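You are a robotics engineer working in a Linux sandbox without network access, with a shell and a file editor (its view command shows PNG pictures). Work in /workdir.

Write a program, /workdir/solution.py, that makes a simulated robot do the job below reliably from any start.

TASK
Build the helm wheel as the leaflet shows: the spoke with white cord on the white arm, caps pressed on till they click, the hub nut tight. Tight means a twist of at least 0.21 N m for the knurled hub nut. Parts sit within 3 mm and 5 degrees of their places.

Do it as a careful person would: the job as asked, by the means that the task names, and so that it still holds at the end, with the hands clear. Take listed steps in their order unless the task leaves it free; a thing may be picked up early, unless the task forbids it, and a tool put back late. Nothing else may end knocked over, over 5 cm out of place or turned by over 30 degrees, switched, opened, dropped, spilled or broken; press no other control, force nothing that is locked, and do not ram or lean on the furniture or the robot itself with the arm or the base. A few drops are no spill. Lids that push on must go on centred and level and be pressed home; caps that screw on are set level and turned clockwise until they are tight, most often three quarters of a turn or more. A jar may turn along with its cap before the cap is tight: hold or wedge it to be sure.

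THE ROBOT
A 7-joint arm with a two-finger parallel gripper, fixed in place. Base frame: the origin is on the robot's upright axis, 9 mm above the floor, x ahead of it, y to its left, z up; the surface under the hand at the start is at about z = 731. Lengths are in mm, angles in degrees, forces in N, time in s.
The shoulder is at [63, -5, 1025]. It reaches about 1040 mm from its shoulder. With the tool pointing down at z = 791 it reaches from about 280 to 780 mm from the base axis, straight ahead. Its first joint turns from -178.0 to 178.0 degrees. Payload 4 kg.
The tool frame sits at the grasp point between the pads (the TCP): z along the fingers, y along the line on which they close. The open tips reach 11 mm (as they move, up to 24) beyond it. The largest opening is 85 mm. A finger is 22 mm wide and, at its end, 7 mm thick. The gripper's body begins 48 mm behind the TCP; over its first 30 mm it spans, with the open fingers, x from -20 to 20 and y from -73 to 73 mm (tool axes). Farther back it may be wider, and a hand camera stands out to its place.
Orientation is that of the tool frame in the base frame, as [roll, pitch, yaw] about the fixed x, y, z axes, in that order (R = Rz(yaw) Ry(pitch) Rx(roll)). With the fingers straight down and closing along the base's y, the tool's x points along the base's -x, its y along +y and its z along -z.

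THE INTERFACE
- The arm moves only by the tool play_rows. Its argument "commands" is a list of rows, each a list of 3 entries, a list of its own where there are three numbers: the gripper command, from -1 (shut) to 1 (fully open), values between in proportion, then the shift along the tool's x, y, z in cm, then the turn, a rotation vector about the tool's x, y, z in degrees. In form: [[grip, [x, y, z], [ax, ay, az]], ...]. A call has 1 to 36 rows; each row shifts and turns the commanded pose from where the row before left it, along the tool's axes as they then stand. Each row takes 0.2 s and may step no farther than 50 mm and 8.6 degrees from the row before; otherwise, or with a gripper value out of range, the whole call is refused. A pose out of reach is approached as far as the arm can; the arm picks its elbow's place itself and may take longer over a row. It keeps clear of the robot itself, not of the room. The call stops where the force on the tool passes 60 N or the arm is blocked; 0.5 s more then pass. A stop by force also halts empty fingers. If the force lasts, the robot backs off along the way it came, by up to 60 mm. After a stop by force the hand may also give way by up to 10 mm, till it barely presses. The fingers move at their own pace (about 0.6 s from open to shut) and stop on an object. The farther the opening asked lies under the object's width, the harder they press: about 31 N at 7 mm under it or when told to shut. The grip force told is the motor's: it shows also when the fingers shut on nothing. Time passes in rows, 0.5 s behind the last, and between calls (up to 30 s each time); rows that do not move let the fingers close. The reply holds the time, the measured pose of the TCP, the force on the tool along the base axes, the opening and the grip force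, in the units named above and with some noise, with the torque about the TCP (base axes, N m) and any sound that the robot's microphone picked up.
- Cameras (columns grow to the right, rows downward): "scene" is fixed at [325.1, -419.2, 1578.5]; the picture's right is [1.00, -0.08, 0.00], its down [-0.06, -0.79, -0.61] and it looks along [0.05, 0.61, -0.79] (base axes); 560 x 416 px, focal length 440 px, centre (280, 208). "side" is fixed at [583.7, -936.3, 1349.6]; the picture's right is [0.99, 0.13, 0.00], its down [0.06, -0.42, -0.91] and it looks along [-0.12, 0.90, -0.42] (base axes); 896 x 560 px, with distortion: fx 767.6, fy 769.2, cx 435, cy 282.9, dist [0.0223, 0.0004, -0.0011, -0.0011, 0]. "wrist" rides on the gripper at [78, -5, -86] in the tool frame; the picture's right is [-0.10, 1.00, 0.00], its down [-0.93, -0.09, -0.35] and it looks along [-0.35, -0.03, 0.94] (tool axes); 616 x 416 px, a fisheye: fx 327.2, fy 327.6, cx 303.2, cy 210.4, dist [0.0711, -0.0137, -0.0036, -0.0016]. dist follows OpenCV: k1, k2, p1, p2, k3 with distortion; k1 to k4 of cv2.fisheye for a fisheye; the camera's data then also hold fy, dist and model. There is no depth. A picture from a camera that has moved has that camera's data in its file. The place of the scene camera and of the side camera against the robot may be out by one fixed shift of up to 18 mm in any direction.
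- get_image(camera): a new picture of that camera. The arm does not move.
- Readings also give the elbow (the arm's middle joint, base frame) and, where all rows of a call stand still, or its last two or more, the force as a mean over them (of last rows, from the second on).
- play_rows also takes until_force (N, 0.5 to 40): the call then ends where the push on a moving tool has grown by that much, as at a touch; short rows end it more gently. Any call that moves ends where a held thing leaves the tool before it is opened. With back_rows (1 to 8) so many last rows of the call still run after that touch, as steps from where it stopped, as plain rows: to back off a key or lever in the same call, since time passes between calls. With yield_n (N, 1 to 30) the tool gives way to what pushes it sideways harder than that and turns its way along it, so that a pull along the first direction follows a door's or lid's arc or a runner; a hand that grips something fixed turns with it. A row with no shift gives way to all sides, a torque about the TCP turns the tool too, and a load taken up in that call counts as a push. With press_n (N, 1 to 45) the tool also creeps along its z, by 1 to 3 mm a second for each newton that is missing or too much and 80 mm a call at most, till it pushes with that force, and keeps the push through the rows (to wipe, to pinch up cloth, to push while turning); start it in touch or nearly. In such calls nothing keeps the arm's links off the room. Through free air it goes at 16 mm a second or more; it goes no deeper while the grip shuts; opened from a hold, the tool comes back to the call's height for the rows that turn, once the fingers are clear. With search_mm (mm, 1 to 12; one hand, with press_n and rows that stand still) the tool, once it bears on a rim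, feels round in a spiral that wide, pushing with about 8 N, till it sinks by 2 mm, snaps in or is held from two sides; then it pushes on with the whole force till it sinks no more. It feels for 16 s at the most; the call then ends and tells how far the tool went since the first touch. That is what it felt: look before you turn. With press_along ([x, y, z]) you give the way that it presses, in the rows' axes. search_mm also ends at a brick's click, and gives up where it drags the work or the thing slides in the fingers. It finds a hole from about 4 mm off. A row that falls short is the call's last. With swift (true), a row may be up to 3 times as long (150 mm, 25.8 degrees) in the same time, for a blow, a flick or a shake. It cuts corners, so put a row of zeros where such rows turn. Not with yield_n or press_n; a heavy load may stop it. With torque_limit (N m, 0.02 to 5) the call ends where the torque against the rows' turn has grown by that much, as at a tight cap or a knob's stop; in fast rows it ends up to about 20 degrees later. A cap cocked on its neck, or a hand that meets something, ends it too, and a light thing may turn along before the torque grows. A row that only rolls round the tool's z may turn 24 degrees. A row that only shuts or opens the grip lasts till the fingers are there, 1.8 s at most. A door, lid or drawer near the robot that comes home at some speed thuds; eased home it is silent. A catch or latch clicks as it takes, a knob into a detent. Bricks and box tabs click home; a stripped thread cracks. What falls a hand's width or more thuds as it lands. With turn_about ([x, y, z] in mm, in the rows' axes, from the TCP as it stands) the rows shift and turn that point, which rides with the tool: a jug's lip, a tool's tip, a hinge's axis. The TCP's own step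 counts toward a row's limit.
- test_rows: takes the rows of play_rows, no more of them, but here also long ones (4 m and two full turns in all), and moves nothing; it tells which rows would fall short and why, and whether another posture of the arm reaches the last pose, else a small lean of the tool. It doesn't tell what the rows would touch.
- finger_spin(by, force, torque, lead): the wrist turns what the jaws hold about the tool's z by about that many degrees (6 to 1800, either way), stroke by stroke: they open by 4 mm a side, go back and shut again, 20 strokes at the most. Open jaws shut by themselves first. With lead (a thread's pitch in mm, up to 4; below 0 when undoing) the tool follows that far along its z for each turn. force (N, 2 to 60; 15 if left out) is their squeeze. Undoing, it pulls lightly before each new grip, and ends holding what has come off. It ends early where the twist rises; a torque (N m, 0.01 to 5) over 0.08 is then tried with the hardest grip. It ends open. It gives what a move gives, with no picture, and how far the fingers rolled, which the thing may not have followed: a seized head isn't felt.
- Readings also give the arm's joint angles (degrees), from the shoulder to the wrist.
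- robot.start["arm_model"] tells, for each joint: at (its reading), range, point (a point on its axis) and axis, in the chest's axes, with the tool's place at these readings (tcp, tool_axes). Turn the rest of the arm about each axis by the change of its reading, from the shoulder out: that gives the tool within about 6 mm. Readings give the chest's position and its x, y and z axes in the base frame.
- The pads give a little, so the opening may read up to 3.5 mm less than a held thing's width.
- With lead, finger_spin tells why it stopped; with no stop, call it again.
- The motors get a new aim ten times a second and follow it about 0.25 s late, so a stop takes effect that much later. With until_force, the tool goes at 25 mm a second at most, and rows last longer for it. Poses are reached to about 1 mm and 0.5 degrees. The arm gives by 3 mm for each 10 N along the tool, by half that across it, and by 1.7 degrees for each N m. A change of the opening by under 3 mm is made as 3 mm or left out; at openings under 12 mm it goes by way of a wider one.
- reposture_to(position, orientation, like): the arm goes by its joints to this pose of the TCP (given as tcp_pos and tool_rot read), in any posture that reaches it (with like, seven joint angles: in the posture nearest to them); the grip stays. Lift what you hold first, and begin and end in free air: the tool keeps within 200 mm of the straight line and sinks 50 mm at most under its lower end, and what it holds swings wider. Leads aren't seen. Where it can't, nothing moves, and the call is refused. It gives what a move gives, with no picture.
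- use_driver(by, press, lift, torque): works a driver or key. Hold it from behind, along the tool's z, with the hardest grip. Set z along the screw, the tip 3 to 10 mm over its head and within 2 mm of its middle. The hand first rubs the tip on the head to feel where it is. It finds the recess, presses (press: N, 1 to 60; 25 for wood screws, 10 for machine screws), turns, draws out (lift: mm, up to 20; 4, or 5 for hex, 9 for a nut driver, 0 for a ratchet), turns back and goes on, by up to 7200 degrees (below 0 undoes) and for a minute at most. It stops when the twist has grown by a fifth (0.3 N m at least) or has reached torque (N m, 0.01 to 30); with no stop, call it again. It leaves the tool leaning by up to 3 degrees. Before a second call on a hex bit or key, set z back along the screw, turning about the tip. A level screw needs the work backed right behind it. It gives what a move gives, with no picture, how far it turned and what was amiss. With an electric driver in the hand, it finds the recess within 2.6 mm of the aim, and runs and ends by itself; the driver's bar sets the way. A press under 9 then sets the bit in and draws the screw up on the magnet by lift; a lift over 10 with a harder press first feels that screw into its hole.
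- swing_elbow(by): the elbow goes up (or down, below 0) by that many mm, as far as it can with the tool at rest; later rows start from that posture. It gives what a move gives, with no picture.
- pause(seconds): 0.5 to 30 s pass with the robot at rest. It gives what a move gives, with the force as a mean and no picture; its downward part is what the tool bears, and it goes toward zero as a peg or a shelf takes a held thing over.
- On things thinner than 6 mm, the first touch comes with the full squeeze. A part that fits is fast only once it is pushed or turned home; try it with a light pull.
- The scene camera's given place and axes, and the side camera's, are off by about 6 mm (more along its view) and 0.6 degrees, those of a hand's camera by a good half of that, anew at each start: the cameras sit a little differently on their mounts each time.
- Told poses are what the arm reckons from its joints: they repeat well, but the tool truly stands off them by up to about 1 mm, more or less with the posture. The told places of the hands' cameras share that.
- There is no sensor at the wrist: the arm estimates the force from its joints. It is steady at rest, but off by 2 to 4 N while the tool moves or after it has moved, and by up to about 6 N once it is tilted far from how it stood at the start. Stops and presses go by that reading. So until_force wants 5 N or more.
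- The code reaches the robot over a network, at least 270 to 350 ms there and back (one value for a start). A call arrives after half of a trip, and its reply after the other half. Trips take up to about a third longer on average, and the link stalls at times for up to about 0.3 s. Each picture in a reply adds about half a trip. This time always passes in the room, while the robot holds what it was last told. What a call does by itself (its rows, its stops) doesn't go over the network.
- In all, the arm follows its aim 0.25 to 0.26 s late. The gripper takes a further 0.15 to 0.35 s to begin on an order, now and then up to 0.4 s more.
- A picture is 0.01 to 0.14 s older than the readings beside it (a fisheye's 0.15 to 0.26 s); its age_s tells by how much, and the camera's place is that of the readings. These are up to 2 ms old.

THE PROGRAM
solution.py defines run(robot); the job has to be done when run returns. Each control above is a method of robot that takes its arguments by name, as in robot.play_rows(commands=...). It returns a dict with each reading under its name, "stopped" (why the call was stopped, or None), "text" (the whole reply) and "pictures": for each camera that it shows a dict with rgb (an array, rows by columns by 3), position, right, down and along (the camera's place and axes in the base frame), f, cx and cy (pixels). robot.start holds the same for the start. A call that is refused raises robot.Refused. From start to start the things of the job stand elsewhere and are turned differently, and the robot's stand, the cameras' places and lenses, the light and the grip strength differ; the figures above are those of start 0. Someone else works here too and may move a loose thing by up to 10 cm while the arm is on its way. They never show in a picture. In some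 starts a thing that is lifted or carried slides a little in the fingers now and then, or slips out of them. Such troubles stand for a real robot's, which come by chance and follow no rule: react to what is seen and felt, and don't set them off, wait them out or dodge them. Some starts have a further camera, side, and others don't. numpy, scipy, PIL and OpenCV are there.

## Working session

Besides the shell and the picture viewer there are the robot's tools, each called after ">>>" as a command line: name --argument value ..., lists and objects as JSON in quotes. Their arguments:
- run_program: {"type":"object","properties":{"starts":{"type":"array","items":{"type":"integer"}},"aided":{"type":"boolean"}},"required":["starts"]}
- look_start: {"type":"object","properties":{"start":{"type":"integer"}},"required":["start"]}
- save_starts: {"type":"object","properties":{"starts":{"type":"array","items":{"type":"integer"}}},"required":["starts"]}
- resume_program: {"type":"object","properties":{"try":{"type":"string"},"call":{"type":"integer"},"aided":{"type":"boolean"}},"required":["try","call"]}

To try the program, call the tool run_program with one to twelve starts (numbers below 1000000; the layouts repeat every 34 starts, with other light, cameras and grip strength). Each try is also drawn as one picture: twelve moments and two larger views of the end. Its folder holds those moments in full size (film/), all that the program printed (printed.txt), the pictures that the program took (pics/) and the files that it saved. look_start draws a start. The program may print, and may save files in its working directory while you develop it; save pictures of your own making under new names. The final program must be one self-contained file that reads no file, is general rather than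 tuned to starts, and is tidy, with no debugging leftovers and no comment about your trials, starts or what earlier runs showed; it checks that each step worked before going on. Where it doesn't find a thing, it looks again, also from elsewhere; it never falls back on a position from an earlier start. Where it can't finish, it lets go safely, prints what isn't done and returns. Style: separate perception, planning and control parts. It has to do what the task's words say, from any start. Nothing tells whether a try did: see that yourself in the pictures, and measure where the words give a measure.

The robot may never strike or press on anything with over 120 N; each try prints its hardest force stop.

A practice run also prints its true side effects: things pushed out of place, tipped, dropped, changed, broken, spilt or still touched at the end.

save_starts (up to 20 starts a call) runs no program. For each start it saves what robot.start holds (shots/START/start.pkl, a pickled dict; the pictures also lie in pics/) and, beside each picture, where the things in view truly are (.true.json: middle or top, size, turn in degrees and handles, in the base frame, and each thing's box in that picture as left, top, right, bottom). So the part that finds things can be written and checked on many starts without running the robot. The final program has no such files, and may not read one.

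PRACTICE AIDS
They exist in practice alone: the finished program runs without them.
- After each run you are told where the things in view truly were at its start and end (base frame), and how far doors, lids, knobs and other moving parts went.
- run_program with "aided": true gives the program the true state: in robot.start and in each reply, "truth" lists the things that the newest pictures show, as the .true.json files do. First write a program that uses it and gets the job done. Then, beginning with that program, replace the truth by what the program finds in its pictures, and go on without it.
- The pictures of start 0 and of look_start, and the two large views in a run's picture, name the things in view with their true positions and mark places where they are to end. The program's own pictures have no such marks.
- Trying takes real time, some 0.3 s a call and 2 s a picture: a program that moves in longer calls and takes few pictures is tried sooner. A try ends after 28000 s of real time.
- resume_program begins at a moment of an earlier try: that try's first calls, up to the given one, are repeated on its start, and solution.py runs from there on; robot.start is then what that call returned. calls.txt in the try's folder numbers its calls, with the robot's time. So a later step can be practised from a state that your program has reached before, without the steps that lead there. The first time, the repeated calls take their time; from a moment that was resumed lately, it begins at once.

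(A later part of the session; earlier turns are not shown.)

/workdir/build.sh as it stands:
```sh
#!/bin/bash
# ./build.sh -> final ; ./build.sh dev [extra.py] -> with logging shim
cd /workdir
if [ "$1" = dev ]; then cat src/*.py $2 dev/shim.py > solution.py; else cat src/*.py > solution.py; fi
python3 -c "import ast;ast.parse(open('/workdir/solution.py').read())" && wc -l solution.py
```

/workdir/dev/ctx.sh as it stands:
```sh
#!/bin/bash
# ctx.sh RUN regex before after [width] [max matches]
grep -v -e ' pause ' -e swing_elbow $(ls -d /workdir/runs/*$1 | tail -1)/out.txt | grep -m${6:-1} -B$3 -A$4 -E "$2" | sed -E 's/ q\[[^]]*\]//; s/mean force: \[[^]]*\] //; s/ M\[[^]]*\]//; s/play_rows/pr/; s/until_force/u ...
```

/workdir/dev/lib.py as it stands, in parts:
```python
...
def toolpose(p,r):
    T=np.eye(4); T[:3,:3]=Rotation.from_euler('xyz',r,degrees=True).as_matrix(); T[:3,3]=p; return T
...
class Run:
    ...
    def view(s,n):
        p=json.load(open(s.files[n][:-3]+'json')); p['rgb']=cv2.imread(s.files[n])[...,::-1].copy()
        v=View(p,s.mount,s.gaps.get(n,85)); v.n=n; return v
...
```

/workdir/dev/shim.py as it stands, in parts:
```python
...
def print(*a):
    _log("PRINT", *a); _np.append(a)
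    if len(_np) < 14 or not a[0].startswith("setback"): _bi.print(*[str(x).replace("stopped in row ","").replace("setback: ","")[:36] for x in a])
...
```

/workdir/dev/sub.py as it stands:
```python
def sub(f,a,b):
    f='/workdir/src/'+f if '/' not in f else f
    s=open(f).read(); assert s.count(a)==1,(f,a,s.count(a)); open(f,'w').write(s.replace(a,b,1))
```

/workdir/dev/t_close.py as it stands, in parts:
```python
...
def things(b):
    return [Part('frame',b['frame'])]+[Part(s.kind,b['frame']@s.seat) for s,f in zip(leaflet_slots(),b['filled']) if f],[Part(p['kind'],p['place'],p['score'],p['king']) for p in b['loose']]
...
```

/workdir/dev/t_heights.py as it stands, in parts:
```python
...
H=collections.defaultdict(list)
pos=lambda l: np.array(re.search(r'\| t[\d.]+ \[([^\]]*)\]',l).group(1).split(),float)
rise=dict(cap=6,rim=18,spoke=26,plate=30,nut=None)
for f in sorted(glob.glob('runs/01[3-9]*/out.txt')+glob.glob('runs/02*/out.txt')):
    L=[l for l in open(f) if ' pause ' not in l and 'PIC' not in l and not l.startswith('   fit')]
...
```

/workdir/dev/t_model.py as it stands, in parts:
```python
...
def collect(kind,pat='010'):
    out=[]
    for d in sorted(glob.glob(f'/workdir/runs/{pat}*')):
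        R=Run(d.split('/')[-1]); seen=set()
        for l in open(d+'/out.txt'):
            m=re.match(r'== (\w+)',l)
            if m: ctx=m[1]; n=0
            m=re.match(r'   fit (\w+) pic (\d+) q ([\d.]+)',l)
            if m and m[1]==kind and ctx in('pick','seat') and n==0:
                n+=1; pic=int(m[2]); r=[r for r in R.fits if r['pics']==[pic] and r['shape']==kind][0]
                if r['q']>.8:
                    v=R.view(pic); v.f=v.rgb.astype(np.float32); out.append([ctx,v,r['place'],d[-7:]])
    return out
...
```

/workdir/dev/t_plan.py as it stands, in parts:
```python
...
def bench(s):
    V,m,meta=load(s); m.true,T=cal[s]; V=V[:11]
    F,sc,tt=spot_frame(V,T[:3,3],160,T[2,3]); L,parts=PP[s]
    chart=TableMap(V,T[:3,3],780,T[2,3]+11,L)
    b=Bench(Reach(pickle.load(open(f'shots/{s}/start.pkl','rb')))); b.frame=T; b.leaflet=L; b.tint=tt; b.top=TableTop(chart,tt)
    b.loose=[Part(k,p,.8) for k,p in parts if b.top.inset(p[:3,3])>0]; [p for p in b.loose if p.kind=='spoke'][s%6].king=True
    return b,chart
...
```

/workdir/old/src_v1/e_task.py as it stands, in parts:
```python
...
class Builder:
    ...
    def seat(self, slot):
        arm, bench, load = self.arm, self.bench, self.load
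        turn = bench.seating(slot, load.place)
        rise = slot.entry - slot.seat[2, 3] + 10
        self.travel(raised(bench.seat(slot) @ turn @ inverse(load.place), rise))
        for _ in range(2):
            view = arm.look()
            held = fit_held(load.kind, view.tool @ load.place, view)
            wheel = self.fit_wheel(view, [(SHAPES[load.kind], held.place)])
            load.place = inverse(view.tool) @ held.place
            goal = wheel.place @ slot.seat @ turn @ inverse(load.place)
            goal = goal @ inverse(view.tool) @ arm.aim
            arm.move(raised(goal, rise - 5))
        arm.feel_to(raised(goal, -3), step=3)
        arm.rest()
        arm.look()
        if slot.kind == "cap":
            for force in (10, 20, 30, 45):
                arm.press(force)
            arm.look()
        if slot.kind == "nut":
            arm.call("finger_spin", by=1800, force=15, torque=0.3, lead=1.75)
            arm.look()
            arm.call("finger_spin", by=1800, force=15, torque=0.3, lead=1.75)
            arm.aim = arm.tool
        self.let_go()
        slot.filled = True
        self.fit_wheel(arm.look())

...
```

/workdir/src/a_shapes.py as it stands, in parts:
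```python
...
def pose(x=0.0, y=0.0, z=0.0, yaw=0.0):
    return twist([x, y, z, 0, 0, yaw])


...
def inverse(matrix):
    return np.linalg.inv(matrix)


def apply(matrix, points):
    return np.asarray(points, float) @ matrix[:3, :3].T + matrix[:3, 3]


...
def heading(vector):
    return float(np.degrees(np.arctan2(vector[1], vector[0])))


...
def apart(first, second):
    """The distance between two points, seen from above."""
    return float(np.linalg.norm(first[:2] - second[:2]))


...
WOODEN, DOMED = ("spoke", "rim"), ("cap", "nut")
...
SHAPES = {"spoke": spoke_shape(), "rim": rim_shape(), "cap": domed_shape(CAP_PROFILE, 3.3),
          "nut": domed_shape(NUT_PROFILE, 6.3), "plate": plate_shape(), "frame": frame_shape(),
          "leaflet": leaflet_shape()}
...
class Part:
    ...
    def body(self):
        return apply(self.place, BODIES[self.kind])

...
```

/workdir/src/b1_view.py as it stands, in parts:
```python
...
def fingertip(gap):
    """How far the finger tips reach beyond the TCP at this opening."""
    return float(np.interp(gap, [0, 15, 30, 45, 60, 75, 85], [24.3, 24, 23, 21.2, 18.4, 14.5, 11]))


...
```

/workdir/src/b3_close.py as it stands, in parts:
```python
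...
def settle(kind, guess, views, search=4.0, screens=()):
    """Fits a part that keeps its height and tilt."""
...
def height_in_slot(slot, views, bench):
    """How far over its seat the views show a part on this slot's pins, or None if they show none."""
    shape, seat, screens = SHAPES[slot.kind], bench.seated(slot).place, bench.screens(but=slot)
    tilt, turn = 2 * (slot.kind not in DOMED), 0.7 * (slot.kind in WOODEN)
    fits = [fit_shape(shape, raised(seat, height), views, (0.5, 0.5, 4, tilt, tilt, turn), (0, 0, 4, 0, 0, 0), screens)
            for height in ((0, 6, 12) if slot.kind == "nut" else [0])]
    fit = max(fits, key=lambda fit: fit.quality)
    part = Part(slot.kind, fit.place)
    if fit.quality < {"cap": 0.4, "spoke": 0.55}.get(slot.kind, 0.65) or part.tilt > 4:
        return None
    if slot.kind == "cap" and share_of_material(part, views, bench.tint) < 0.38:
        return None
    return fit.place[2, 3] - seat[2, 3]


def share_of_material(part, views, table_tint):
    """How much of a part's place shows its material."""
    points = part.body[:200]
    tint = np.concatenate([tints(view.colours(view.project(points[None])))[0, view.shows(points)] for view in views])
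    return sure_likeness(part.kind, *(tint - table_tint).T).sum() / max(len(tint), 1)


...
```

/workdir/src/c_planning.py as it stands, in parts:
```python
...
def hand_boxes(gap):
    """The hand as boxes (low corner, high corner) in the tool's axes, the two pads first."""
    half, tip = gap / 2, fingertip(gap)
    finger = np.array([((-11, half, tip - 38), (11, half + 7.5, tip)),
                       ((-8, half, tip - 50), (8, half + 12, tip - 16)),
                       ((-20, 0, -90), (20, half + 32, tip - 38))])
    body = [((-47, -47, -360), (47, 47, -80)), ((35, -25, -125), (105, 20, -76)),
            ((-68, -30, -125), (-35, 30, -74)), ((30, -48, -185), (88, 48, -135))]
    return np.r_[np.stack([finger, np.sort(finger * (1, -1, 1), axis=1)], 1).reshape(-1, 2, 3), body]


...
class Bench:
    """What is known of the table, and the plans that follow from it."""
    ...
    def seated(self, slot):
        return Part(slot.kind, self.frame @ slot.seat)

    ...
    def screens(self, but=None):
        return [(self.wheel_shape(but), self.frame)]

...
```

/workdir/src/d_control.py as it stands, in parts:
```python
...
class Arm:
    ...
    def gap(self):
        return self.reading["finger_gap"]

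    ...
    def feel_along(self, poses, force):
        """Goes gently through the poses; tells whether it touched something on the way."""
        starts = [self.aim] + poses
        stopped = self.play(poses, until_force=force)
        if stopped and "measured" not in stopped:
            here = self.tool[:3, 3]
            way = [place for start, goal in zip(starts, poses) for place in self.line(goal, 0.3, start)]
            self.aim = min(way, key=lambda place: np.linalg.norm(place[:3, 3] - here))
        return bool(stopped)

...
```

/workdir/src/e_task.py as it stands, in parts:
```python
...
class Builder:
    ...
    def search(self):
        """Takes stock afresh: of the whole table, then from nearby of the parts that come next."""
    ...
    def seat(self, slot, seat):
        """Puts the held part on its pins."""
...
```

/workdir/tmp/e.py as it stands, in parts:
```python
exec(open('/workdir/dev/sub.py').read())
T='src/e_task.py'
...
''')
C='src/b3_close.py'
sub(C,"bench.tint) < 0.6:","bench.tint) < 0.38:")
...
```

View /workdir/tmp/a.png

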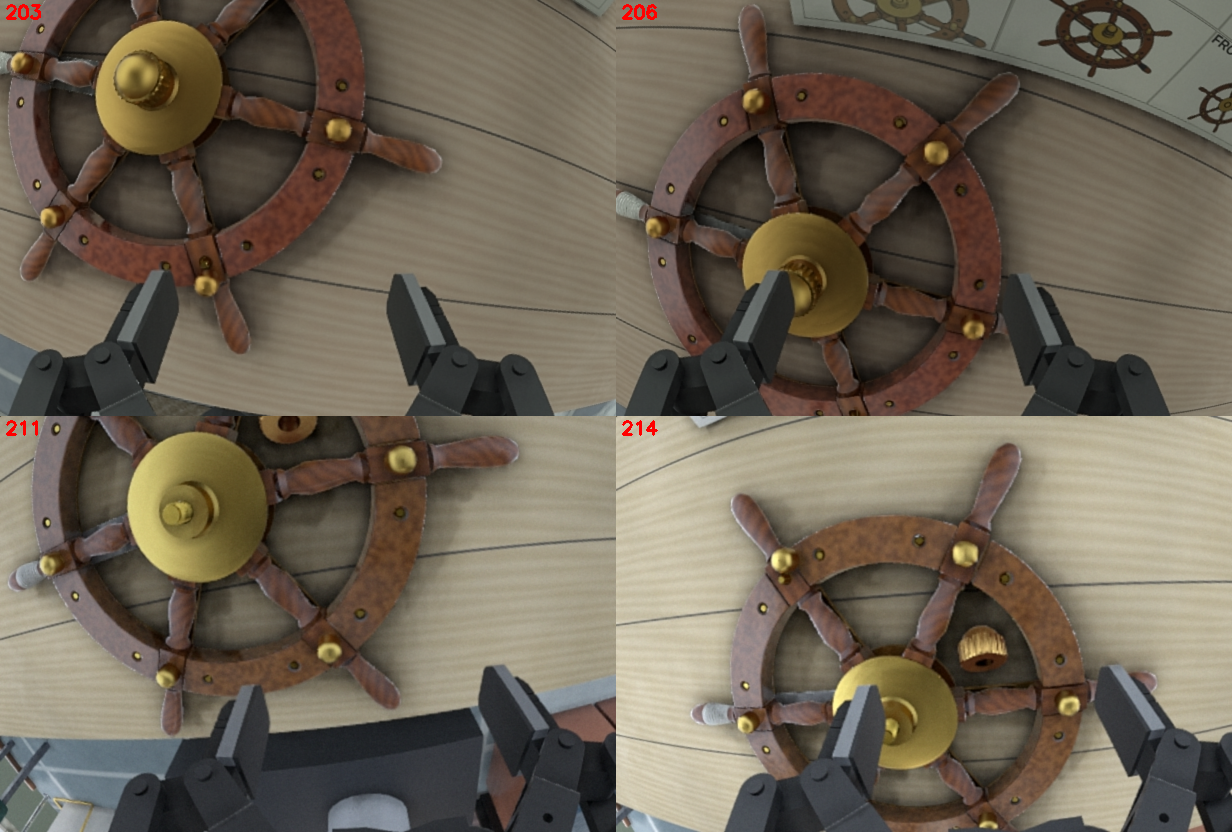

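```bash
cd /workdir && python3 - <<'E'
exec(open('/workdir/dev/sub.py').read())
sub('b3_close.py','''    if slot.kind == "cap" and share_of_material(part, views, bench.tint) < 0.38:
        return None
''','''    if slot.kind == "cap":
        beside = settle("cap", seat, views, 14, screens)
        if (share_of_material(part, views, bench.tint) < 0.38
                or beside.quality > fit.quality + 0.1 and apart(beside.place[:, 3], seat[:, 3]) > 6):
            return None
''')
E
sed -n '/^def fingertip/,+4p;/^def fit_shape/,$p' src/b1_view.py
cat > dev/t_beside.py <<'E'
__name__='x'; exec(open('/workdir/dev/t_close.py').read())
n=0
for d in sorted(glob.glob('runs/01[5-7]*'))[int(sys.argv[1])::2]:
    R=Run(d[5:])
    for l in open(d+'/out.txt'):
        m=re.match(r'   height cap (\d) pics (\d+) (\d) q ([\d.]+) (\S+)',l)
        if not m: continue
        k,p,c=map(int,m.groups()[:3]); b=next(b for b in R.benches if b['pic']>=p+c-1)
        B=Bench(None); B.frame,B.tint=b['frame'],b['tint']
        for s,f in zip(B.slots,b['filled']): s.filled=f
        S=B.slots[11+k]; V=[R.view(x) for x in range(p,p+c)]; seat=B.seated(S).place
        f=settle('cap',seat,V,14,B.screens(but=S)); off=apart(f.place[:,3],seat[:,3]); n+=1
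        if m[5]!='None' and (off>4 or float(m[4])<.62): print(d[5:],l.strip(),'| free q %.2f off %.1f'%(f.quality,off),flush=True)
print(n)
E
python3 dev/t_beside.py 0 > tmp/0.txt & python3 dev/t_beside.py 1 > tmp/1.txt; wait; cat tmp/0.txt tmp/1.txt
```

```text
def fingertip(gap):
    """How far the finger tips reach beyond the TCP at this opening."""
    return float(np.interp(gap, [0, 15, 30, 45, 60, 75, 85], [24.3, 24, 23, 21.2, 18.4, 14.5, 11]))


def fit_shape(shape, guess, views, leeway, search=None, screens=()):
    """Lays a thing's outline on the edges in the views.

    `leeway` tells how far off the guess may be along and about the thing's own axes,
    `search` how widely to look for it first, `screens` what else hides it.
    """
    place, stiffness = guess, np.diag(1 / np.maximum(leeway, 1e-3) ** 2)
    if search is not None:
        scan = EdgeScan(shape, place, views, screens, 30)
        if len(scan.slope):
            place = place @ twist(scan.best_move(np.array(search, float)))
    for tolerances in ((3, 2.5, 2, 1.5), (1.5, 1.2, 1, 1)):
        scan, move = EdgeScan(shape, place, views, screens, 9), np.zeros(6)
        if len(scan.slope) < 10:
            return Fit(guess, 0.0, 0)
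        drift = untwist(inverse(guess) @ place)
        for tolerance in tolerances:
            miss = scan.misses(move, tolerance)
            weight = 0.5 * np.clip(1 - (miss / (2 * tolerance)) ** 2, 0, 1) ** 2
            pull = scan.slope.T * weight
            move += np.linalg.solve(pull @ scan.slope + stiffness,
                                    pull @ miss - stiffness @ (drift + move))
        place = place @ twist(move)
    return Fit(place, float(np.mean(abs(scan.misses(move, 1)) < 1.2)), len(scan.slope))
016_start18 height cap 4 pics 104 1 q 0.81 0.2 | free q 0.66 off 6.3
016_start28 height cap 3 pics 93 4 q 0.66 -2.9 | free q 0.46 off 10.0
016_start44 height cap 5 pics 94 4 q 0.53 -4.7 | free q 0.46 off 8.2
017_start13 height cap 3 pics 228 4 q 0.61 -0.4 | free q 0.67 off 0.5
017_start18 height cap 1 pics 88 1 q 0.61 -0.3 | free q 0.60 off 0.2
017_start3 height cap 6 pics 88 4 q 0.43 -5.5 | free q 0.50 off 12.2
017_start3 height cap 6 pics 99 1 q 0.79 -1.3 | free q 0.63 off 5.6
017_start4 height cap 3 pics 80 4 q 0.48 -3.0 | free q 0.76 off 12.5
017_start4 height cap 1 pics 95 1 q 0.78 0.3 | free q 0.67 off 6.4
017_start8 height cap 6 pics 71 1 q 0.72 -0.1 | free q 0.68 off 7.0
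017_start8 height cap 4 pics 79 4 q 0.50 -3.8 | free q 0.53 off 13.1
233
015_start48 height cap 1 pics 86 1 q 0.73 0.9 | free q 0.83 off 6.2
015_start56 height cap 6 pics 82 1 q 0.76 -0.2 | free q 0.80 off 5.9
016_start23 height cap 3 pics 94 4 q 0.50 -2.9 | free q 0.78 off 13.0
016_start39 height cap 3 pics 174 4 q 0.59 0.2 | free q 0.65 off 0.8
016_start45 height cap 4 pics 97 1 q 0.77 -1.3 | free q 0.86 off 5.9
017_start12 height cap 2 pics 76 4 q 0.48 4.8 | free q 0.64 off 10.1
017_start12 height cap 6 pics 99 4 q 0.47 6.9 | free q 0.59 off 10.2
017_start14 height cap 1 pics 77 1 q 0.68 0.7 | free q 0.78 off 6.7
017_start28 height cap 6 pics 87 4 q 0.62 -3.5 | free q 0.85 off 11.8
017_start9 height cap 1 pics 73 1 q 0.72 -0.4 | free q 0.76 off 5.8
017_start9 height cap 4 pics 96 4 q 0.45 -3.7 | free q 0.64 off 12.6
017_start9 height cap 1 pics 150 4 q 0.71 -0.2 | free q 0.56 off 5.9
236
```

```bash
cd /workdir && cat > dev/t_met.py <<'E'
__name__='x'; exec(open('/workdir/dev/t_close.py').read())
num=lambda s: np.array(s.split(),float)
for d in sorted(glob.glob('runs/01[4-9]*')+glob.glob('runs/02*')):
    L=[l for l in open(d+'/out.txt') if ' pause ' not in l and 'PIC' not in l and 'swing' not in l]; R=None
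    for i,l in enumerate(L):
        if not l.startswith('== pick grasp(nut'): continue
        J=[j for j in range(i,min(i+7,len(L))) if 'until_force' in L[j]]
        if not J: continue
        j=J[0]; pic=int(re.search(r'pic (\d+)',L[j-2])[1]); R=R or Run(d[5:])
        F=[b for b in R.benches if b['pic']<pic][-1]['frame']; nut=[f for f in R.fits if f['pics']==[pic]][-1]['place']
        if apart(nut[:,3],F[:,3])>110: continue
        m=re.search(r'\| t[\d.]+ \[([^\]]*)\] \[([^\]]*)\].*gap([\d.]+)',L[j]); T=toolpose(num(m[1]),num(m[2])); g=float(m[3])
        m0=re.search(r'\| t[\d.]+ \[([^\]]*)\]',L[j-1]); short=28-np.linalg.norm(num(m0[1])-T[:3,3])
        N=inverse(F)@nut; mid=Part('nut',N).body.mean(0); W=inverse(F@pose(yaw=heading(mid)//60*60))
        out=[]
        for sy in (-1,1):
            c=apply(W@T,[(x,sy*(g/2+y),fingertip(g)) for x in (-11,11) for y in (0,7)])
            a=c[:,1]; b=c@np.array([.866,-.5,0]); r=np.hypot(c[:,0],c[:,1]); k=np.argmin(np.minimum(a,b))
            out.append('side %.1f@r%.0f r %.0f..%.1f z %.0f..%.0f'%(np.minimum(a,b).min(),r[k],r.min(),r.max(),c[:,2].min(),c[:,2].max()))
        y=apply(inverse(T)@nut,SHAPES['nut'].points)[:,1]
        print(d[5:].replace('start',''),'MET' if 'stopped' in L[j] and short>2 else 'ok ','%4.1f'%short,'tilt %3.0f'%Part('nut',N).tilt,'g%.0f'%g,'nut %.1f %.1f |'%(g/2+y.min(),g/2-y.max()),' | '.join(out))
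E
python3 dev/t_met.py
```

```text
014_18 ok   0.9 tilt   0 g38 nut 2.4 3.8 | side 10.2@r89 r 85..106.5 z 4..7 | side 21.1@r68 r 68..90.4 z 4..7
014_23 MET  7.4 tilt  90 g38 nut 2.9 4.1 | side 21.3@r96 r 96..105.1 z 17..23 | side 11.1@r51 r 51..61.2 z 17..23
014_23 MET  6.9 tilt  90 g38 nut 2.8 4.2 | side 20.9@r96 r 96..104.8 z 17..23 | side 10.2@r51 r 51..60.8 z 17..23
014_23 MET  7.0 tilt  90 g38 nut 3.6 3.4 | side 20.8@r96 r 96..105.5 z 17..23 | side 10.9@r51 r 51..61.7 z 17..23
014_24 ok  -0.0 tilt   0 g40 nut 4.4 4.1 | side 16.4@r84 r 81..104.2 z 4..4 | side 13.4@r77 r 76..99.1 z 4..4
014_30 ok   1.9 tilt   0 g38 nut 1.4 5.6 | side 13.5@r52 r 52..74.8 z 5..5 | side 7.7@r81 r 76..96.2 z 5..5
016_18 ok  -0.4 tilt   0 g32 nut -0.0 0.9 | side 12.8@r50 r 50..64.6 z 15..15 | side 14.1@r88 r 88..100.3 z 15..15
016_18 ok   0.9 tilt   0 g34 nut 0.5 1.8 | side 17.8@r90 r 90..102.1 z 16..16 | side 16.3@r50 r 50..65.7 z 16..16
016_18 ok   2.9 tilt   0 g32 nut -0.0 0.9 | side 10.7@r59 r 55..65.5 z 18..21 | side 31.5@r97 r 94..103.4 z 18..21
016_18 ok  -0.0 tilt   0 g32 nut 0.3 -0.2 | side 24.7@r80 r 59..82.3 z 15..15 | side 12.4@r90 r 84..104.4 z 15..15
016_18 ok  -0.4 tilt   0 g36 nut 2.9 2.2 | side 20.9@r70 r 70..91.6 z 3..9 | side 12.8@r89 r 85..106.6 z 3..9
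016_23 ok  -0.5 tilt   7 g39 nut 3.1 4.4 | side 5.7@r22 r 22..44.4 z 32..33 | side -19.9@r58 r 52..69.4 z 28..29
016_28 ok   0.3 tilt   2 g39 nut 3.8 4.0 | side -3.8@r33 r 29..52.1 z 38..39 | side -17.1@r40 r 35..56.9 z 39..40
016_29 ok   0.9 tilt 180 g38 nut 3.5 2.8 | side 18.5@r76 r 74..94.1 z 13..24 | side 8.6@r76 r 74..94.2 z 13..24
016_39 ok   0.2 tilt 180 g40 nut 4.3 3.8 | side 14.1@r82 r 78..96.2 z 12..26 | side 11.3@r68 r 68..84.9 z 12..26
016_40 ok   0.4 tilt   0 g34 nut 1.6 0.7 | side 12.5@r72 r 50..73.5 z 15..15 | side 13.7@r80 r 75..94.8 z 15..15
016_40 ok   0.2 tilt   0 g34 nut 1.1 1.2 | side 15.5@r80 r 75..95.3 z 15..15 | side 11.6@r73 r 52..74.7 z 15..15
016_40 MET  6.8 tilt   0 g32 nut -0.7 1.1 | side 14.9@r52 r 50..58.6 z 22..22 | side 33.2@r89 r 89..96.6 z 22..22
016_40 ok  -0.1 tilt   0 g33 nut 0.7 0.5 | side 12.2@r53 r 53..76.0 z 15..15 | side 13.0@r76 r 71..92.8 z 15..15
016_40 ok  -0.2 tilt   0 g33 nut 0.7 0.8 | side 15.8@r84 r 78..96.4 z 15..15 | side 12.9@r68 r 48..71.0 z 15..15
016_40 MET  7.2 tilt   0 g33 nut 1.3 0.2 | side 29.9@r90 r 90..96.9 z 22..22 | side 11.9@r51 r 50..57.5 z 22..22
016_40 ok   0.7 tilt   0 g31 nut -0.7 0.0 | side 9.3@r62 r 48..66.6 z 15..15 | side 28.3@r82 r 82..97.4 z 15..15
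016_40 ok   0.5 tilt   0 g34 nut 1.4 1.7 | side 14.2@r82 r 77..98.0 z 15..21 | side 14.8@r57 r 57..79.5 z 15..21
016_40 ok  -0.5 tilt   0 g37 nut 3.1 2.9 | side 13.9@r71 r 52..74.1 z 3..6 | side 16.7@r91 r 84..102.8 z 3..6
016_41 ok   1.2 tilt 180 g38 nut 3.5 3.2 | side 8.8@r62 r 62..83.0 z 14..20 | side 15.6@r80 r 76..97.3 z 14..20
016_44 ok   0.7 tilt 127 g36 nut 2.5 2.4 | side 20.0@r70 r 70..92.3 z 11..11 | side 8.6@r82 r 79..101.6 z 11..11
016_45 ok  -0.3 tilt  10 g39 nut 3.4 4.1 | side -6.1@r49 r 42..59.0 z 28..31 | side -9.7@r37 r 15..37.3 z 31..35
016_49 ok   1.2 tilt  90 g33 nut 3.5 4.3 | side 17.1@r85 r 81..103.5 z 12..12 | side 17.5@r69 r 69..91.7 z 12..12
017_1 ok  -0.6 tilt   0 g38 nut 3.6 2.7 | side 15.2@r73 r 52..75.0 z 3..3 | side 11.1@r86 r 80..99.7 z 3..3
017_1 ok   0.7 tilt  20 g43 nut 5.5 6.3 | side -17.5@r29 r 24..45.3 z 38..39 | side -14.3@r37 r 31..50.6 z 40..41
017_1 ok  -0.1 tilt  22 g44 nut 5.8 6.4 | side -17.6@r28 r 23..44.4 z 37..38 | side -14.2@r38 r 32..51.3 z 38..39
017_12 MET  2.9 tilt  90 g33 nut 2.8 4.6 | side 13.2@r85 r 80..100.0 z 14..14 | side 18.9@r77 r 56..78.9 z 14..14
017_12 MET  8.3 tilt 127 g36 nut 2.8 2.1 | side 11.4@r62 r 48..66.6 z 17..26 | side 27.4@r88 r 88..102.2 z 17..26
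017_13 ok  -0.7 tilt 127 g36 nut 2.3 2.6 | side 7.8@r59 r 57..75.3 z 8..22 | side 5.6@r65 r 62..80.0 z 8..22
017_13 MET  4.4 tilt 127 g37 nut 2.4 3.0 | side 24.7@r92 r 88..108.1 z 13..25 | side 14.6@r75 r 75..94.4 z 13..24
017_13 ok   3.1 tilt 127 g39 nut 3.3 4.2 | side 15.5@r83 r 79..101.0 z 13..16 | side 10.9@r66 r 66..87.7 z 13..16
017_13 ok  -0.5 tilt 180 g40 nut 4.5 4.6 | side 15.3@r81 r 79..98.5 z 12..23 | side 14.1@r82 r 80..99.8 z 12..23
017_14 ok   4.3 tilt 127 g36 nut 3.1 1.9 | side 26.9@r90 r 90..102.0 z 14..17 | side 14.1@r57 r 47..62.4 z 14..17
017_14 ok  -0.0 tilt  90 g38 nut 3.0 3.2 | side 11.7@r67 r 67..88.5 z 10..16 | side 16.1@r82 r 79..100.4 z 10..16
017_14 MET  8.6 tilt   0 g37 nut 3.2 2.6 | side 10.6@r58 r 58..79.5 z 12..18 | side 14.2@r81 r 76..96.8 z 12..18
017_14 ok   2.0 tilt   0 g37 nut 3.8 1.6 | side 16.3@r84 r 80..100.6 z 5..11 | side 12.9@r61 r 61..83.3 z 5..11
017_18 ok  -0.0 tilt   0 g36 nut 2.3 2.0 | side 18.0@r54 r 48..68.2 z 3..3 | side 8.5@r93 r 86..101.7 z 3..3
017_18 ok   0.5 tilt 180 g39 nut 4.1 3.6 | side 7.8@r80 r 75..91.4 z 12..26 | side 12.1@r50 r 50..68.1 z 12..26
017_18 ok  -0.3 tilt 180 g40 nut 4.2 3.9 | side 11.9@r66 r 50..68.2 z 12..26 | side 10.6@r83 r 77..93.8 z 12..26
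017_28 ok   0.4 tilt   0 g36 nut 3.8 1.2 | side 12.4@r81 r 77..99.0 z 4..4 | side 13.8@r62 r 62..84.7 z 4..4
017_28 ok   0.7 tilt   0 g36 nut 2.1 2.9 | side 21.4@r86 r 84..106.5 z 4..7 | side 16.0@r84 r 82..105.1 z 4..7
017_28 ok   1.4 tilt 127 g37 nut 3.7 2.1 | side 21.9@r88 r 84..104.1 z 10..22 | side 12.8@r71 r 71..90.3 z 10..22
017_3 MET  8.5 tilt 170 g37 nut 2.7 2.9 | side 30.5@r88 r 88..102.2 z 17..24 | side 8.4@r60 r 47..65.1 z 20..27
017_3 ok   0.1 tilt 180 g40 nut 4.3 3.9 | side 11.3@r61 r 61..81.5 z 13..22 | side 14.5@r84 r 79..99.6 z 13..22
017_3 ok   1.1 tilt   0 g36 nut 1.1 3.8 | side 12.2@r81 r 61..83.2 z 5..11 | side 23.4@r91 r 86..105.6 z 4..11
017_3 MET  7.8 tilt 127 g36 nut 2.6 2.3 | side 36.7@r97 r 97..104.3 z 17..23 | side 15.2@r55 r 54..61.5 z 17..23
017_3 MET  8.4 tilt 127 g36 nut 2.4 2.2 | side 16.6@r54 r 54..61.4 z 17..26 | side 36.9@r97 r 97..104.0 z 17..26
017_3 MET  7.4 tilt 127 g36 nut 2.4 2.2 | side 13.1@r56 r 53..62.7 z 18..18 | side 36.0@r98 r 96..104.6 z 18..18
017_3 MET  7.3 tilt 127 g36 nut 2.1 2.0 | side 36.6@r97 r 96..103.7 z 17..20 | side 15.1@r55 r 54..61.7 z 17..20
017_36 ok   0.1 tilt  21 g44 nut 6.4 6.6 | side -4.0@r40 r 34..53.7 z 39..39 | side -22.0@r30 r 25..46.9 z 38..38
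017_36 MET  6.8 tilt 130 g37 nut 2.5 2.8 | side 31.0@r96 r 96..104.7 z 17..26 | side 16.7@r52 r 52..62.4 z 18..27
017_36 MET  6.8 tilt 128 g38 nut 3.1 3.1 | side 12.7@r54 r 50..60.9 z 19..23 | side 35.8@r94 r 94..103.5 z 18..21
017_36 MET  7.0 tilt 129 g37 nut 3.0 2.8 | side 31.5@r94 r 94..102.5 z 18..19 | side 15.5@r50 r 50..59.7 z 20..20
017_36 MET  7.1 tilt 128 g38 nut 2.8 3.3 | side 14.7@r54 r 50..60.1 z 19..25 | side 33.8@r94 r 94..103.1 z 17..24
017_36 MET  3.7 tilt 128 g37 nut 3.7 1.6 | side 8.1@r57 r 49..62.7 z 15..22 | side 35.6@r97 r 92..103.4 z 14..21
017_4 ok  -0.3 tilt 180 g36 nut 2.4 2.5 | side 10.3@r85 r 83..104.6 z 12..21 | side 26.6@r84 r 82..103.3 z 12..21
017_4 ok   1.3 tilt 127 g36 nut 2.5 2.4 | side 27.4@r95 r 90..107.2 z 9..21 | side 12.3@r79 r 62..81.8 z 9..21
017_4 ok  -0.3 tilt   3 g38 nut 3.6 3.4 | side 0.4@r36 r 31..52.0 z 31..31 | side -21.1@r31 r 26..48.3 z 32..33
017_40 ok  -0.9 tilt 180 g38 nut 3.5 3.6 | side 18.0@r80 r 78..100.9 z 13..13 | side 11.5@r79 r 77..99.8 z 13..13
017_40 ok  -0.2 tilt   2 g38 nut 3.6 3.5 | side 28.9@r103 r 84..106.7 z 28..28 | side 33.5@r122 r 116..135.7 z 28..28
017_40 ok   0.7 tilt   3 g39 nut 3.7 4.1 | side -10.5@r37 r 31..52.2 z 32..32 | side -14.4@r30 r 25..47.2 z 33..33
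017_8 ok   0.5 tilt 163 g39 nut 3.0 4.8 | side 16.2@r58 r 58..77.3 z 10..22 | side 5.8@r83 r 78..97.1 z 14..26
017_8 ok  -0.0 tilt  90 g40 nut 4.6 4.0 | side 12.5@r74 r 72..95.4 z 11..12 | side 12.7@r79 r 77..99.6 z 12..12
017_8 ok  -0.4 tilt 180 g38 nut 3.5 3.2 | side 11.3@r72 r 71..88.3 z 12..26 | side 14.9@r79 r 76..94.2 z 12..26
017_9 ok   0.6 tilt   2 g40 nut 4.1 4.2 | side -14.5@r31 r 28..50.4 z 33..33 | side -4.9@r41 r 36..57.0 z 32..32
017_9 ok  -0.3 tilt  90 g31 nut 3.0 3.0 | side 19.8@r86 r 86..97.3 z 11..14 | side 15.1@r48 r 48..62.2 z 11..14
017_9 ok  -0.1 tilt   2 g39 nut 3.6 4.0 | side -22.7@r36 r 31..52.6 z 32..32 | side -0.7@r33 r 28..50.4 z 33..33
```

```bash
cd /workdir && cat > dev/t_rib.py <<'E'
__name__='x'; exec(open('/workdir/dev/t_close.py').read())
num=lambda s: np.array(s.split(),float)
C=[]
for d in sorted(glob.glob('runs/01[3-9]*')+glob.glob('runs/02*')):
    L=[l for l in open(d+'/out.txt') if ' pause ' not in l and 'PIC' not in l and 'swing' not in l]; R=Run(d[5:])
    for i,l in enumerate(L):
        if not l.startswith('== pick grasp('): continue
        J=[j for j in range(i,min(i+7,len(L))) if 'until_force' in L[j]]
        if not J or not re.search(r'pic (\d+)',L[J[0]-2]): continue
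        j=J[0]; pic=int(re.search(r'pic (\d+)',L[j-2])[1])
        b=[b for b in R.benches if b['pic']<pic][-1]; f=[f for f in R.fits if f['pics']==[pic]][-1]
        m=re.search(r'\| t[\d.]+ \[([^\]]*)\] \[([^\]]*)\].*gap([\d.]+)',L[j]); T=toolpose(num(m[1]),num(m[2])); g=float(m[3])
        m0=re.search(r'\| t[\d.]+ \[([^\]]*)\]',L[j-1]); short=28-np.linalg.norm(num(m0[1])-T[:3,3])
        w,lo=things(b); lo=sorted(lo,key=lambda p:apart(p.place[:,3],f['place'][:,3]))[1:]
        P=np.concatenate([apply(inverse(T)@t.place,SHAPES[t.kind].edges[:,0] if t.kind in WOODEN else SHAPES[t.kind].points) for t in w+lo])
        P=np.c_[abs(P[:,0]),abs(P[:,1])-g/2,fingertip(g)-P[:,2]]; P=P[(P[:,0]<14)&(P[:,1]<18)&(P[:,1]>-2)&(P[:,2]>-3)]
        met='stopped' in L[j] and short>2
        if len(P) or met: C.append((d[5:],f['shape'],met,short,P))
pickle.dump(C,open('tmp/rib.pkl','wb'))
for n,k,met,short,P in C:
    def near(w,h):
        Q=P[(P[:,0]<w)&(P[:,2]>h)]; return Q[:,1].min() if len(Q) else 99
    if met or near(7,7.5)<14.5: print(n.replace('start',''),k,'MET' if met else 'ok ','%.1f'%short,*['%5.1f'%near(w,h) for w,h in ((11,-1),(7,4),(7,7.5),(5,7.5),(3,7.5),(7,12))])
E
python3 dev/t_rib.py
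```

```text
014_18 spoke ok  -0.0  12.5  12.6  12.6  12.6  12.6  12.6
014_18 spoke MET 7.8  99.0  99.0  99.0  99.0  99.0  99.0
014_18 spoke MET 7.5  99.0  99.0  99.0  99.0  99.0  99.0
014_23 nut MET 7.4   8.2   8.9  16.4  99.0  99.0  99.0
014_23 nut MET 6.9   8.7   9.4  15.5  99.0  99.0  99.0
014_23 nut MET 7.0   7.9   8.7  17.0  99.0  99.0  99.0
015_47 spoke ok  0.2  11.5  11.5  11.5  11.5  11.5  11.5
015_55 rim ok  0.5  12.0  13.1  13.1  14.0  15.3  17.0
016_18 spoke ok  -0.7  13.8  13.9  13.9  14.0  14.0  13.9
016_18 nut ok  -0.4  12.1  13.4  13.4  14.2  15.0  99.0
016_18 nut ok  0.9  11.8  13.1  13.7  14.3  14.8  99.0
016_18 nut ok  -0.0  10.2  14.4  14.4  15.7  99.0  99.0
016_40 nut MET 6.8  11.7  11.7  99.0  99.0  99.0  99.0
016_40 nut ok  -0.2  13.5  13.5  13.5  14.1  99.0  99.0
016_40 nut MET 7.2  11.3  11.3  99.0  99.0  99.0  99.0
016_40 nut ok  0.7  10.8  12.7  12.7  12.7  12.7  99.0
017_12 nut MET 2.9  16.2  99.0  99.0  99.0  99.0  99.0
017_12 nut MET 8.3  11.2  12.9  99.0  99.0  99.0  99.0
017_13 spoke ok  0.1  12.4  12.4  12.4  12.5  12.5  12.4
017_13 cap ok  -0.5  10.9  13.2  13.2  15.8  17.1  13.2
017_13 nut MET 4.4   5.3  99.0  99.0  99.0  99.0  99.0
017_14 nut ok  4.3  10.1  11.3  11.3  12.1  13.0  99.0
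017_14 nut MET 8.6  99.0  99.0  99.0  99.0  99.0  99.0
017_18 spoke ok  -0.1  13.8  13.9  13.9  13.9  13.9  13.9
017_3 nut MET 8.5   8.9  11.1  99.0  99.0  99.0  99.0
017_3 nut MET 7.8   9.2   9.8  15.4  99.0  99.0  99.0
017_3 nut MET 8.4   9.2   9.6  16.4  99.0  99.0  99.0
017_3 nut MET 7.4   9.0   9.6  15.1  15.2  15.3  99.0
017_3 nut MET 7.3  10.1  10.5  15.2  15.2  15.2  99.0
017_36 nut MET 6.8   8.4   9.1  99.0  99.0  99.0  99.0
017_36 nut MET 6.8   9.9  10.7  99.0  99.0  99.0  99.0
017_36 nut MET 7.0  10.9  11.6  99.0  99.0  99.0  99.0
017_36 nut MET 7.1  10.2  10.9  99.0  99.0  99.0  99.0
017_36 nut MET 3.7  10.5  11.5  11.7  12.2  12.7  99.0
017_4 spoke MET 6.6   9.2   9.5  99.0  99.0  99.0  99.0
017_4 spoke ok  -0.4  12.0  12.3  12.3  12.5  12.6  12.3
017_9 nut ok  -0.3  10.2  11.4  11.4  12.1  13.8  12.1
```

```bash
cd /workdir && python3 - <<'E'
exec(open('/workdir/dev/sub.py').read())
sub('c_planning.py','((-8, half, tip - 50), (8, half + 12, tip - 16)),','((-7.5, half, tip - 50), (7.5, half + 11.5, tip - 6)),')
sub('b3_close.py','''    if slot.kind == "cap":
        beside = settle("cap", seat, views, 14, screens)
        if (share_of_material(part, views, bench.tint) < 0.38
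                or beside.quality > fit.quality + 0.1 and apart(beside.place[:, 3], seat[:, 3]) > 6):
            return None
''','''    if slot.kind == "cap":
        beside = settle("cap", seat, views, 14, screens)
        if (share_of_material(part, views, bench.tint) < 0.38
                or beside.quality > fit.quality + 0.05 and apart(beside.place[:, 3], seat[:, 3]) > 9):
            return None
''')
E
python3 dev/t_window.py nut 18 | cut -c1-80 > tmp/nut.txt &  python3 dev/t_plan.py > tmp/plan.txt 2>&1; wait; cat tmp/nut.txt; tail -30 tmp/plan.txt | cut -c1-200
```

```text
0 0 grasp w32 cost 28 open 37.2 pitch -0 true room 1.9 rest tilt 0 [644.  70. 75
0 90 shift20 grasp w25 cost 46 open 32.2 pitch -0 true room 2.0 rest tilt 34 [41
0 90 shift10 shift8 shift30 shift30 6s
0 127 grasp w32 cost 162 open 46.9 pitch 16 true room 2.1 rest tilt 71 [627.  72
0 180 grasp w32 cost 155 open 37.3 pitch -40 true room 2.0 rest tilt 84 [401.  2
0 0 shift24 grasp w32 cost 21 open 38.1 pitch 0 true room 2.9 rest tilt 0 [653. 
0 0 grasp w32 cost 34 open 36.7 pitch -0 true room 1.6 rest tilt 0 [644.  70. 75
0 90 shift19 grasp w25 cost 53 open 31.0 pitch -0 true room 1.6 rest tilt 34 [60
0 90 shift24 grasp w25 cost 48 open 31.6 pitch -0 true room 2.3 rest tilt 34 [59
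0 127 shift15 grasp w32 cost 100 open 37.2 pitch -8 true room 2.2 rest tilt 63 [
0 180 grasp w32 cost 147 open 39.0 pitch -32 true room 2.9 rest tilt 92 [607.  7
0 0 grasp w32 cost 20 open 38.4 pitch -0 true room 2.0 rest tilt 0 [644.  70. 75
0 0 shift10 shift30 shift60 grasp w32 cost 113 open 36.5 pitch -8 true room 1.4 
0 90 grasp w25 cost 61 open 30.7 pitch -0 true room 1.5 rest tilt 34 [595.  72. 
0 90 shift24 grasp w25 cost 58 open 30.8 pitch -0 true room 1.8 rest tilt 34 [38
0 127 shift20 grasp w32 cost 84 open 36.3 pitch -40 true room 1.3 rest tilt 31 [
0 180 grasp w32 cost 149 open 38.4 pitch -40 true room 2.9 rest tilt 84 [440.  8
0 0 shift24 shift30 shift29 shift30 8s
3 0 grasp w32 cost 112 open 36.5 pitch -8 true room 1.7 rest tilt 0 [394.  29. 7
3 90 shift24 grasp w25 cost 96 open 30.1 pitch 16 true room 1.4 rest tilt 34 [ 5
3 90 grasp w32 cost 95 open 37.2 pitch 16 true room 1.9 rest tilt 50 [591.  76. 
3 127 shift20 grasp w32 cost 118 open 37.4 pitch 8 true room 1.6 rest tilt 79 [5
3 180 shift24 grasp w32 cost 147 open 38.9 pitch -40 true room 3.3 rest tilt 84 
3 0 grasp w32 cost 101 open 37.1 pitch -8 true room 1.7 rest tilt 0 [394.  29. 7
3 0 shift14 grasp w32 cost 123 open 36.8 pitch 24 true room 1.7 rest tilt 0 [586
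3 90 shift20 grasp w25 cost 49 open 31.8 pitch 0 true room 1.9 rest tilt 34 [542
3 90 grasp w25 cost 56 open 30.9 pitch 0 true room 1.0 rest tilt 34 [552.  74. 7
3 127 shift14 grasp w32 cost 87 open 36.5 pitch -32 true room 1.7 rest tilt 39 [
3 180 grasp w32 cost 158 open 37.2 pitch -32 true room 2.5 rest tilt 92 [564.  7
3 0 grasp w32 cost 106 open 36.8 pitch 8 true room 2.2 rest tilt 0 [599.  29. 76
3 0 shift10 shift30 shift30 shift30 7s
3 90 shift20 grasp w25 cost 48 open 31.7 pitch 0 true room 2.2 rest tilt 34 [717
3 90 shift14 grasp w32 cost 45 open 36.3 pitch 0 true room 0.5 rest tilt 34 [441
3 127 shift11 grasp w32 cost 148 open 36.1 pitch 24 true room 1.3 rest tilt 63 [
3 180 shift20 grasp w32 cost 149 open 38.7 pitch -40 true room 3.0 rest tilt 84 
3 0 grasp w32 cost 39 open 36.5 pitch 0 true room 1.0 rest tilt 0 [564.  73. 759
0 42s max 4 vp444444444444444444444 SHIFT14 s10 +39 s8 s8 s12 s20(p7 r0) s84(p23 r13) r12 r13 +7 r14 r16 +7 r14 +7 r45 +7 c6 c6 c9 c11 c9 c11 p10 n84(p8 r0) DOWN n10
1 38s max 5 vp444444444444444444444 r77 DOWN s13 s7 s9 s12 s15 c77 DOWN s29(p-15 r0) +39 r13 +7 r14 r14 r14 +7 r14 +7 r38(p24 r0) +7 c6 c8 c7 c10 c10 c14 p11 n11
3 43s max 7 vp444444444444444444444 s77 DOWN SHIFT34 s10 s8 s9 s11 s14 s31(p16 r0) r11 r12 r14 +7 r15 r14 +22 r77(p31 r0) +7 c5 c8 c10 c7 c10 c12 p18(p8 r0) n11
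4 44s max 7 vp444444444444444444444 s76 DOWN SHIFT30 s11 s6 s9 s12 s12 s108(p31 r0) DOWN s19 r11 r13 r13 +7 r15 r14 +7 r23(p8 r0) +7 c5 c7 c8 c10 c10 c12 p10 n10
8 38s max 6 vp444444444444444444444 s13 s8 s13 s13 c75 DOWN s8 s76 DOWN s13 r12 r13 r14 +7 r13 +7 r19(p8 r0) +7 r43(p0 r-7) c6 c6 c9 c9 c11 c19(p8 r0) p44(p31 r0) n10
9 34s max 6 vp444444444444444444444 SHIFT74 s12 s8 s12 s13 s35(p0 r-7) s43(p-8 r-7) r11 +7 r13 r14 r12 +7 r14 +7 r15 +7 c7 c6 c9 c8 c10 c11 p11 n11
12 41s max 9 vp444444444444444444444 s78 DOWN s10 s10 s11 s11 s13 s15 r11 r13 +7 r14 +7 r13 +7 r15 +7 r22(p8 r0) +7 c6 c9 c7 c11 c9 c11 p18(p8 r0) n11
13 42s max 5 vp444444444444444444444 s9 s8 s13 s14 s38 r76 DOWN s51(p32 r0) r11 r12 +7 r14 +7 r14 +8 r14 +7 r56(p40 r0) +7 c5 c7 c8 c10 c10 c20(p8 r0) p10 n10
14 39s max 5 vp444444444444444444444 s9 s11 s12 s12 s20(p8 r0) s64(p0 r14) r12 r15 +7 r13 +7 r15 +7 r87(p24 r-14) +7 r103(p40 r0) +7 c6 c7 c8 c10 c10 c38(p24 r0) p11 n83(p8 r0) DOWN n11
21 33s max 5 vp444444444444444444444 SHIFT42 s25(p-15 r0) s12 s9 +14 s14 s72(p15 r13) s189(p23 r13) DOWN s19 r12 r14 r12 +7 r16 r18 +7 r21(p8 r0) +7 c5 c7 c8 c10 c10 c12 p26(p15 r0) n10
22 24s max 4 vp444444444444444444444 s9 s11 s11 s16 s16 s22(p-8 r0) r12 r12 r13 +7 r15 +7 r14 +23 r15 +7 c6 c8 c7 c10 c9 c14 p36(p24 r0) n11
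31 27s max 6 vp444444444444444444444 s9 s6 s12 s12 +39 s14 s27(p-8 r0) r14 +7 r14 r15 +7 r14 +7 r12 +7 r21(p7 r0) +7 c8 c5 c10 c8 c10 c12 p18(p8 r0) n10
```

```bash
cd /workdir && for x in "016_start23 3 94" "017_start28 6 87" "017_start9 4 96" "017_start3 6 88" "017_start8 4 79"; do set -- $x; echo "--- $x"; dev/ctx.sh $1 "height cap $2 pics $3" 0 16 330 | grep -E 'uf=40|SETBACK in press|== (press|pick|look)' | sed -E 's/stopped in row.*asked//' | cut -c1-150; grep -A12 "height cap $2 pics $3" runs/$1/out.txt | grep -o -m1 'sound[^|]*' | head -1; done
```

```text
--- 016_start23 3 94
== press_cap cap 3 (1413s)
#522 pr uf=40 n=26 g=0 d=[0.0 0.0 38.0] | t1200.1 [471.2 390.2 790.7] [179.7 0.1 43.2] F[-2.5 -0.1 2.6] gap0.0 gf16.5 
== SETBACK in press_cap the cap 3 is not felt on its pin
== look_around [471.86 389.64 801.7 ] (1449s)
--- 017_start28 6 87
== pick grasp(cap!3@326,465/88 s0.85 -> None cost=49 open=21 polar=[533.  60. 796.  -3.  16.   2.]) (1367s)
--- 017_start9 4 96
== pick grasp(cap!127@581,100/-150 s0.88 -> None cost=108 open=27 polar=[545.  12. 785.  30. -32.   2.]) (1508s)
--- 017_start3 6 88
== pick grasp(cap!6@330,299/-0 s0.72 -> None cost=41 open=21 polar=[401.  48. 785.  72.   8.  -2.]) (1200s)
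--- 017_start8 4 79
== pick grasp(cap!88@349,427/90 s0.75 -> None cost=59 open=32 polar=[522.  56. 797.  53.  -0.  -0.]) (1206s)
```

```bash
cd /workdir && ./build.sh dev
```

```text
2257 solution.py
```

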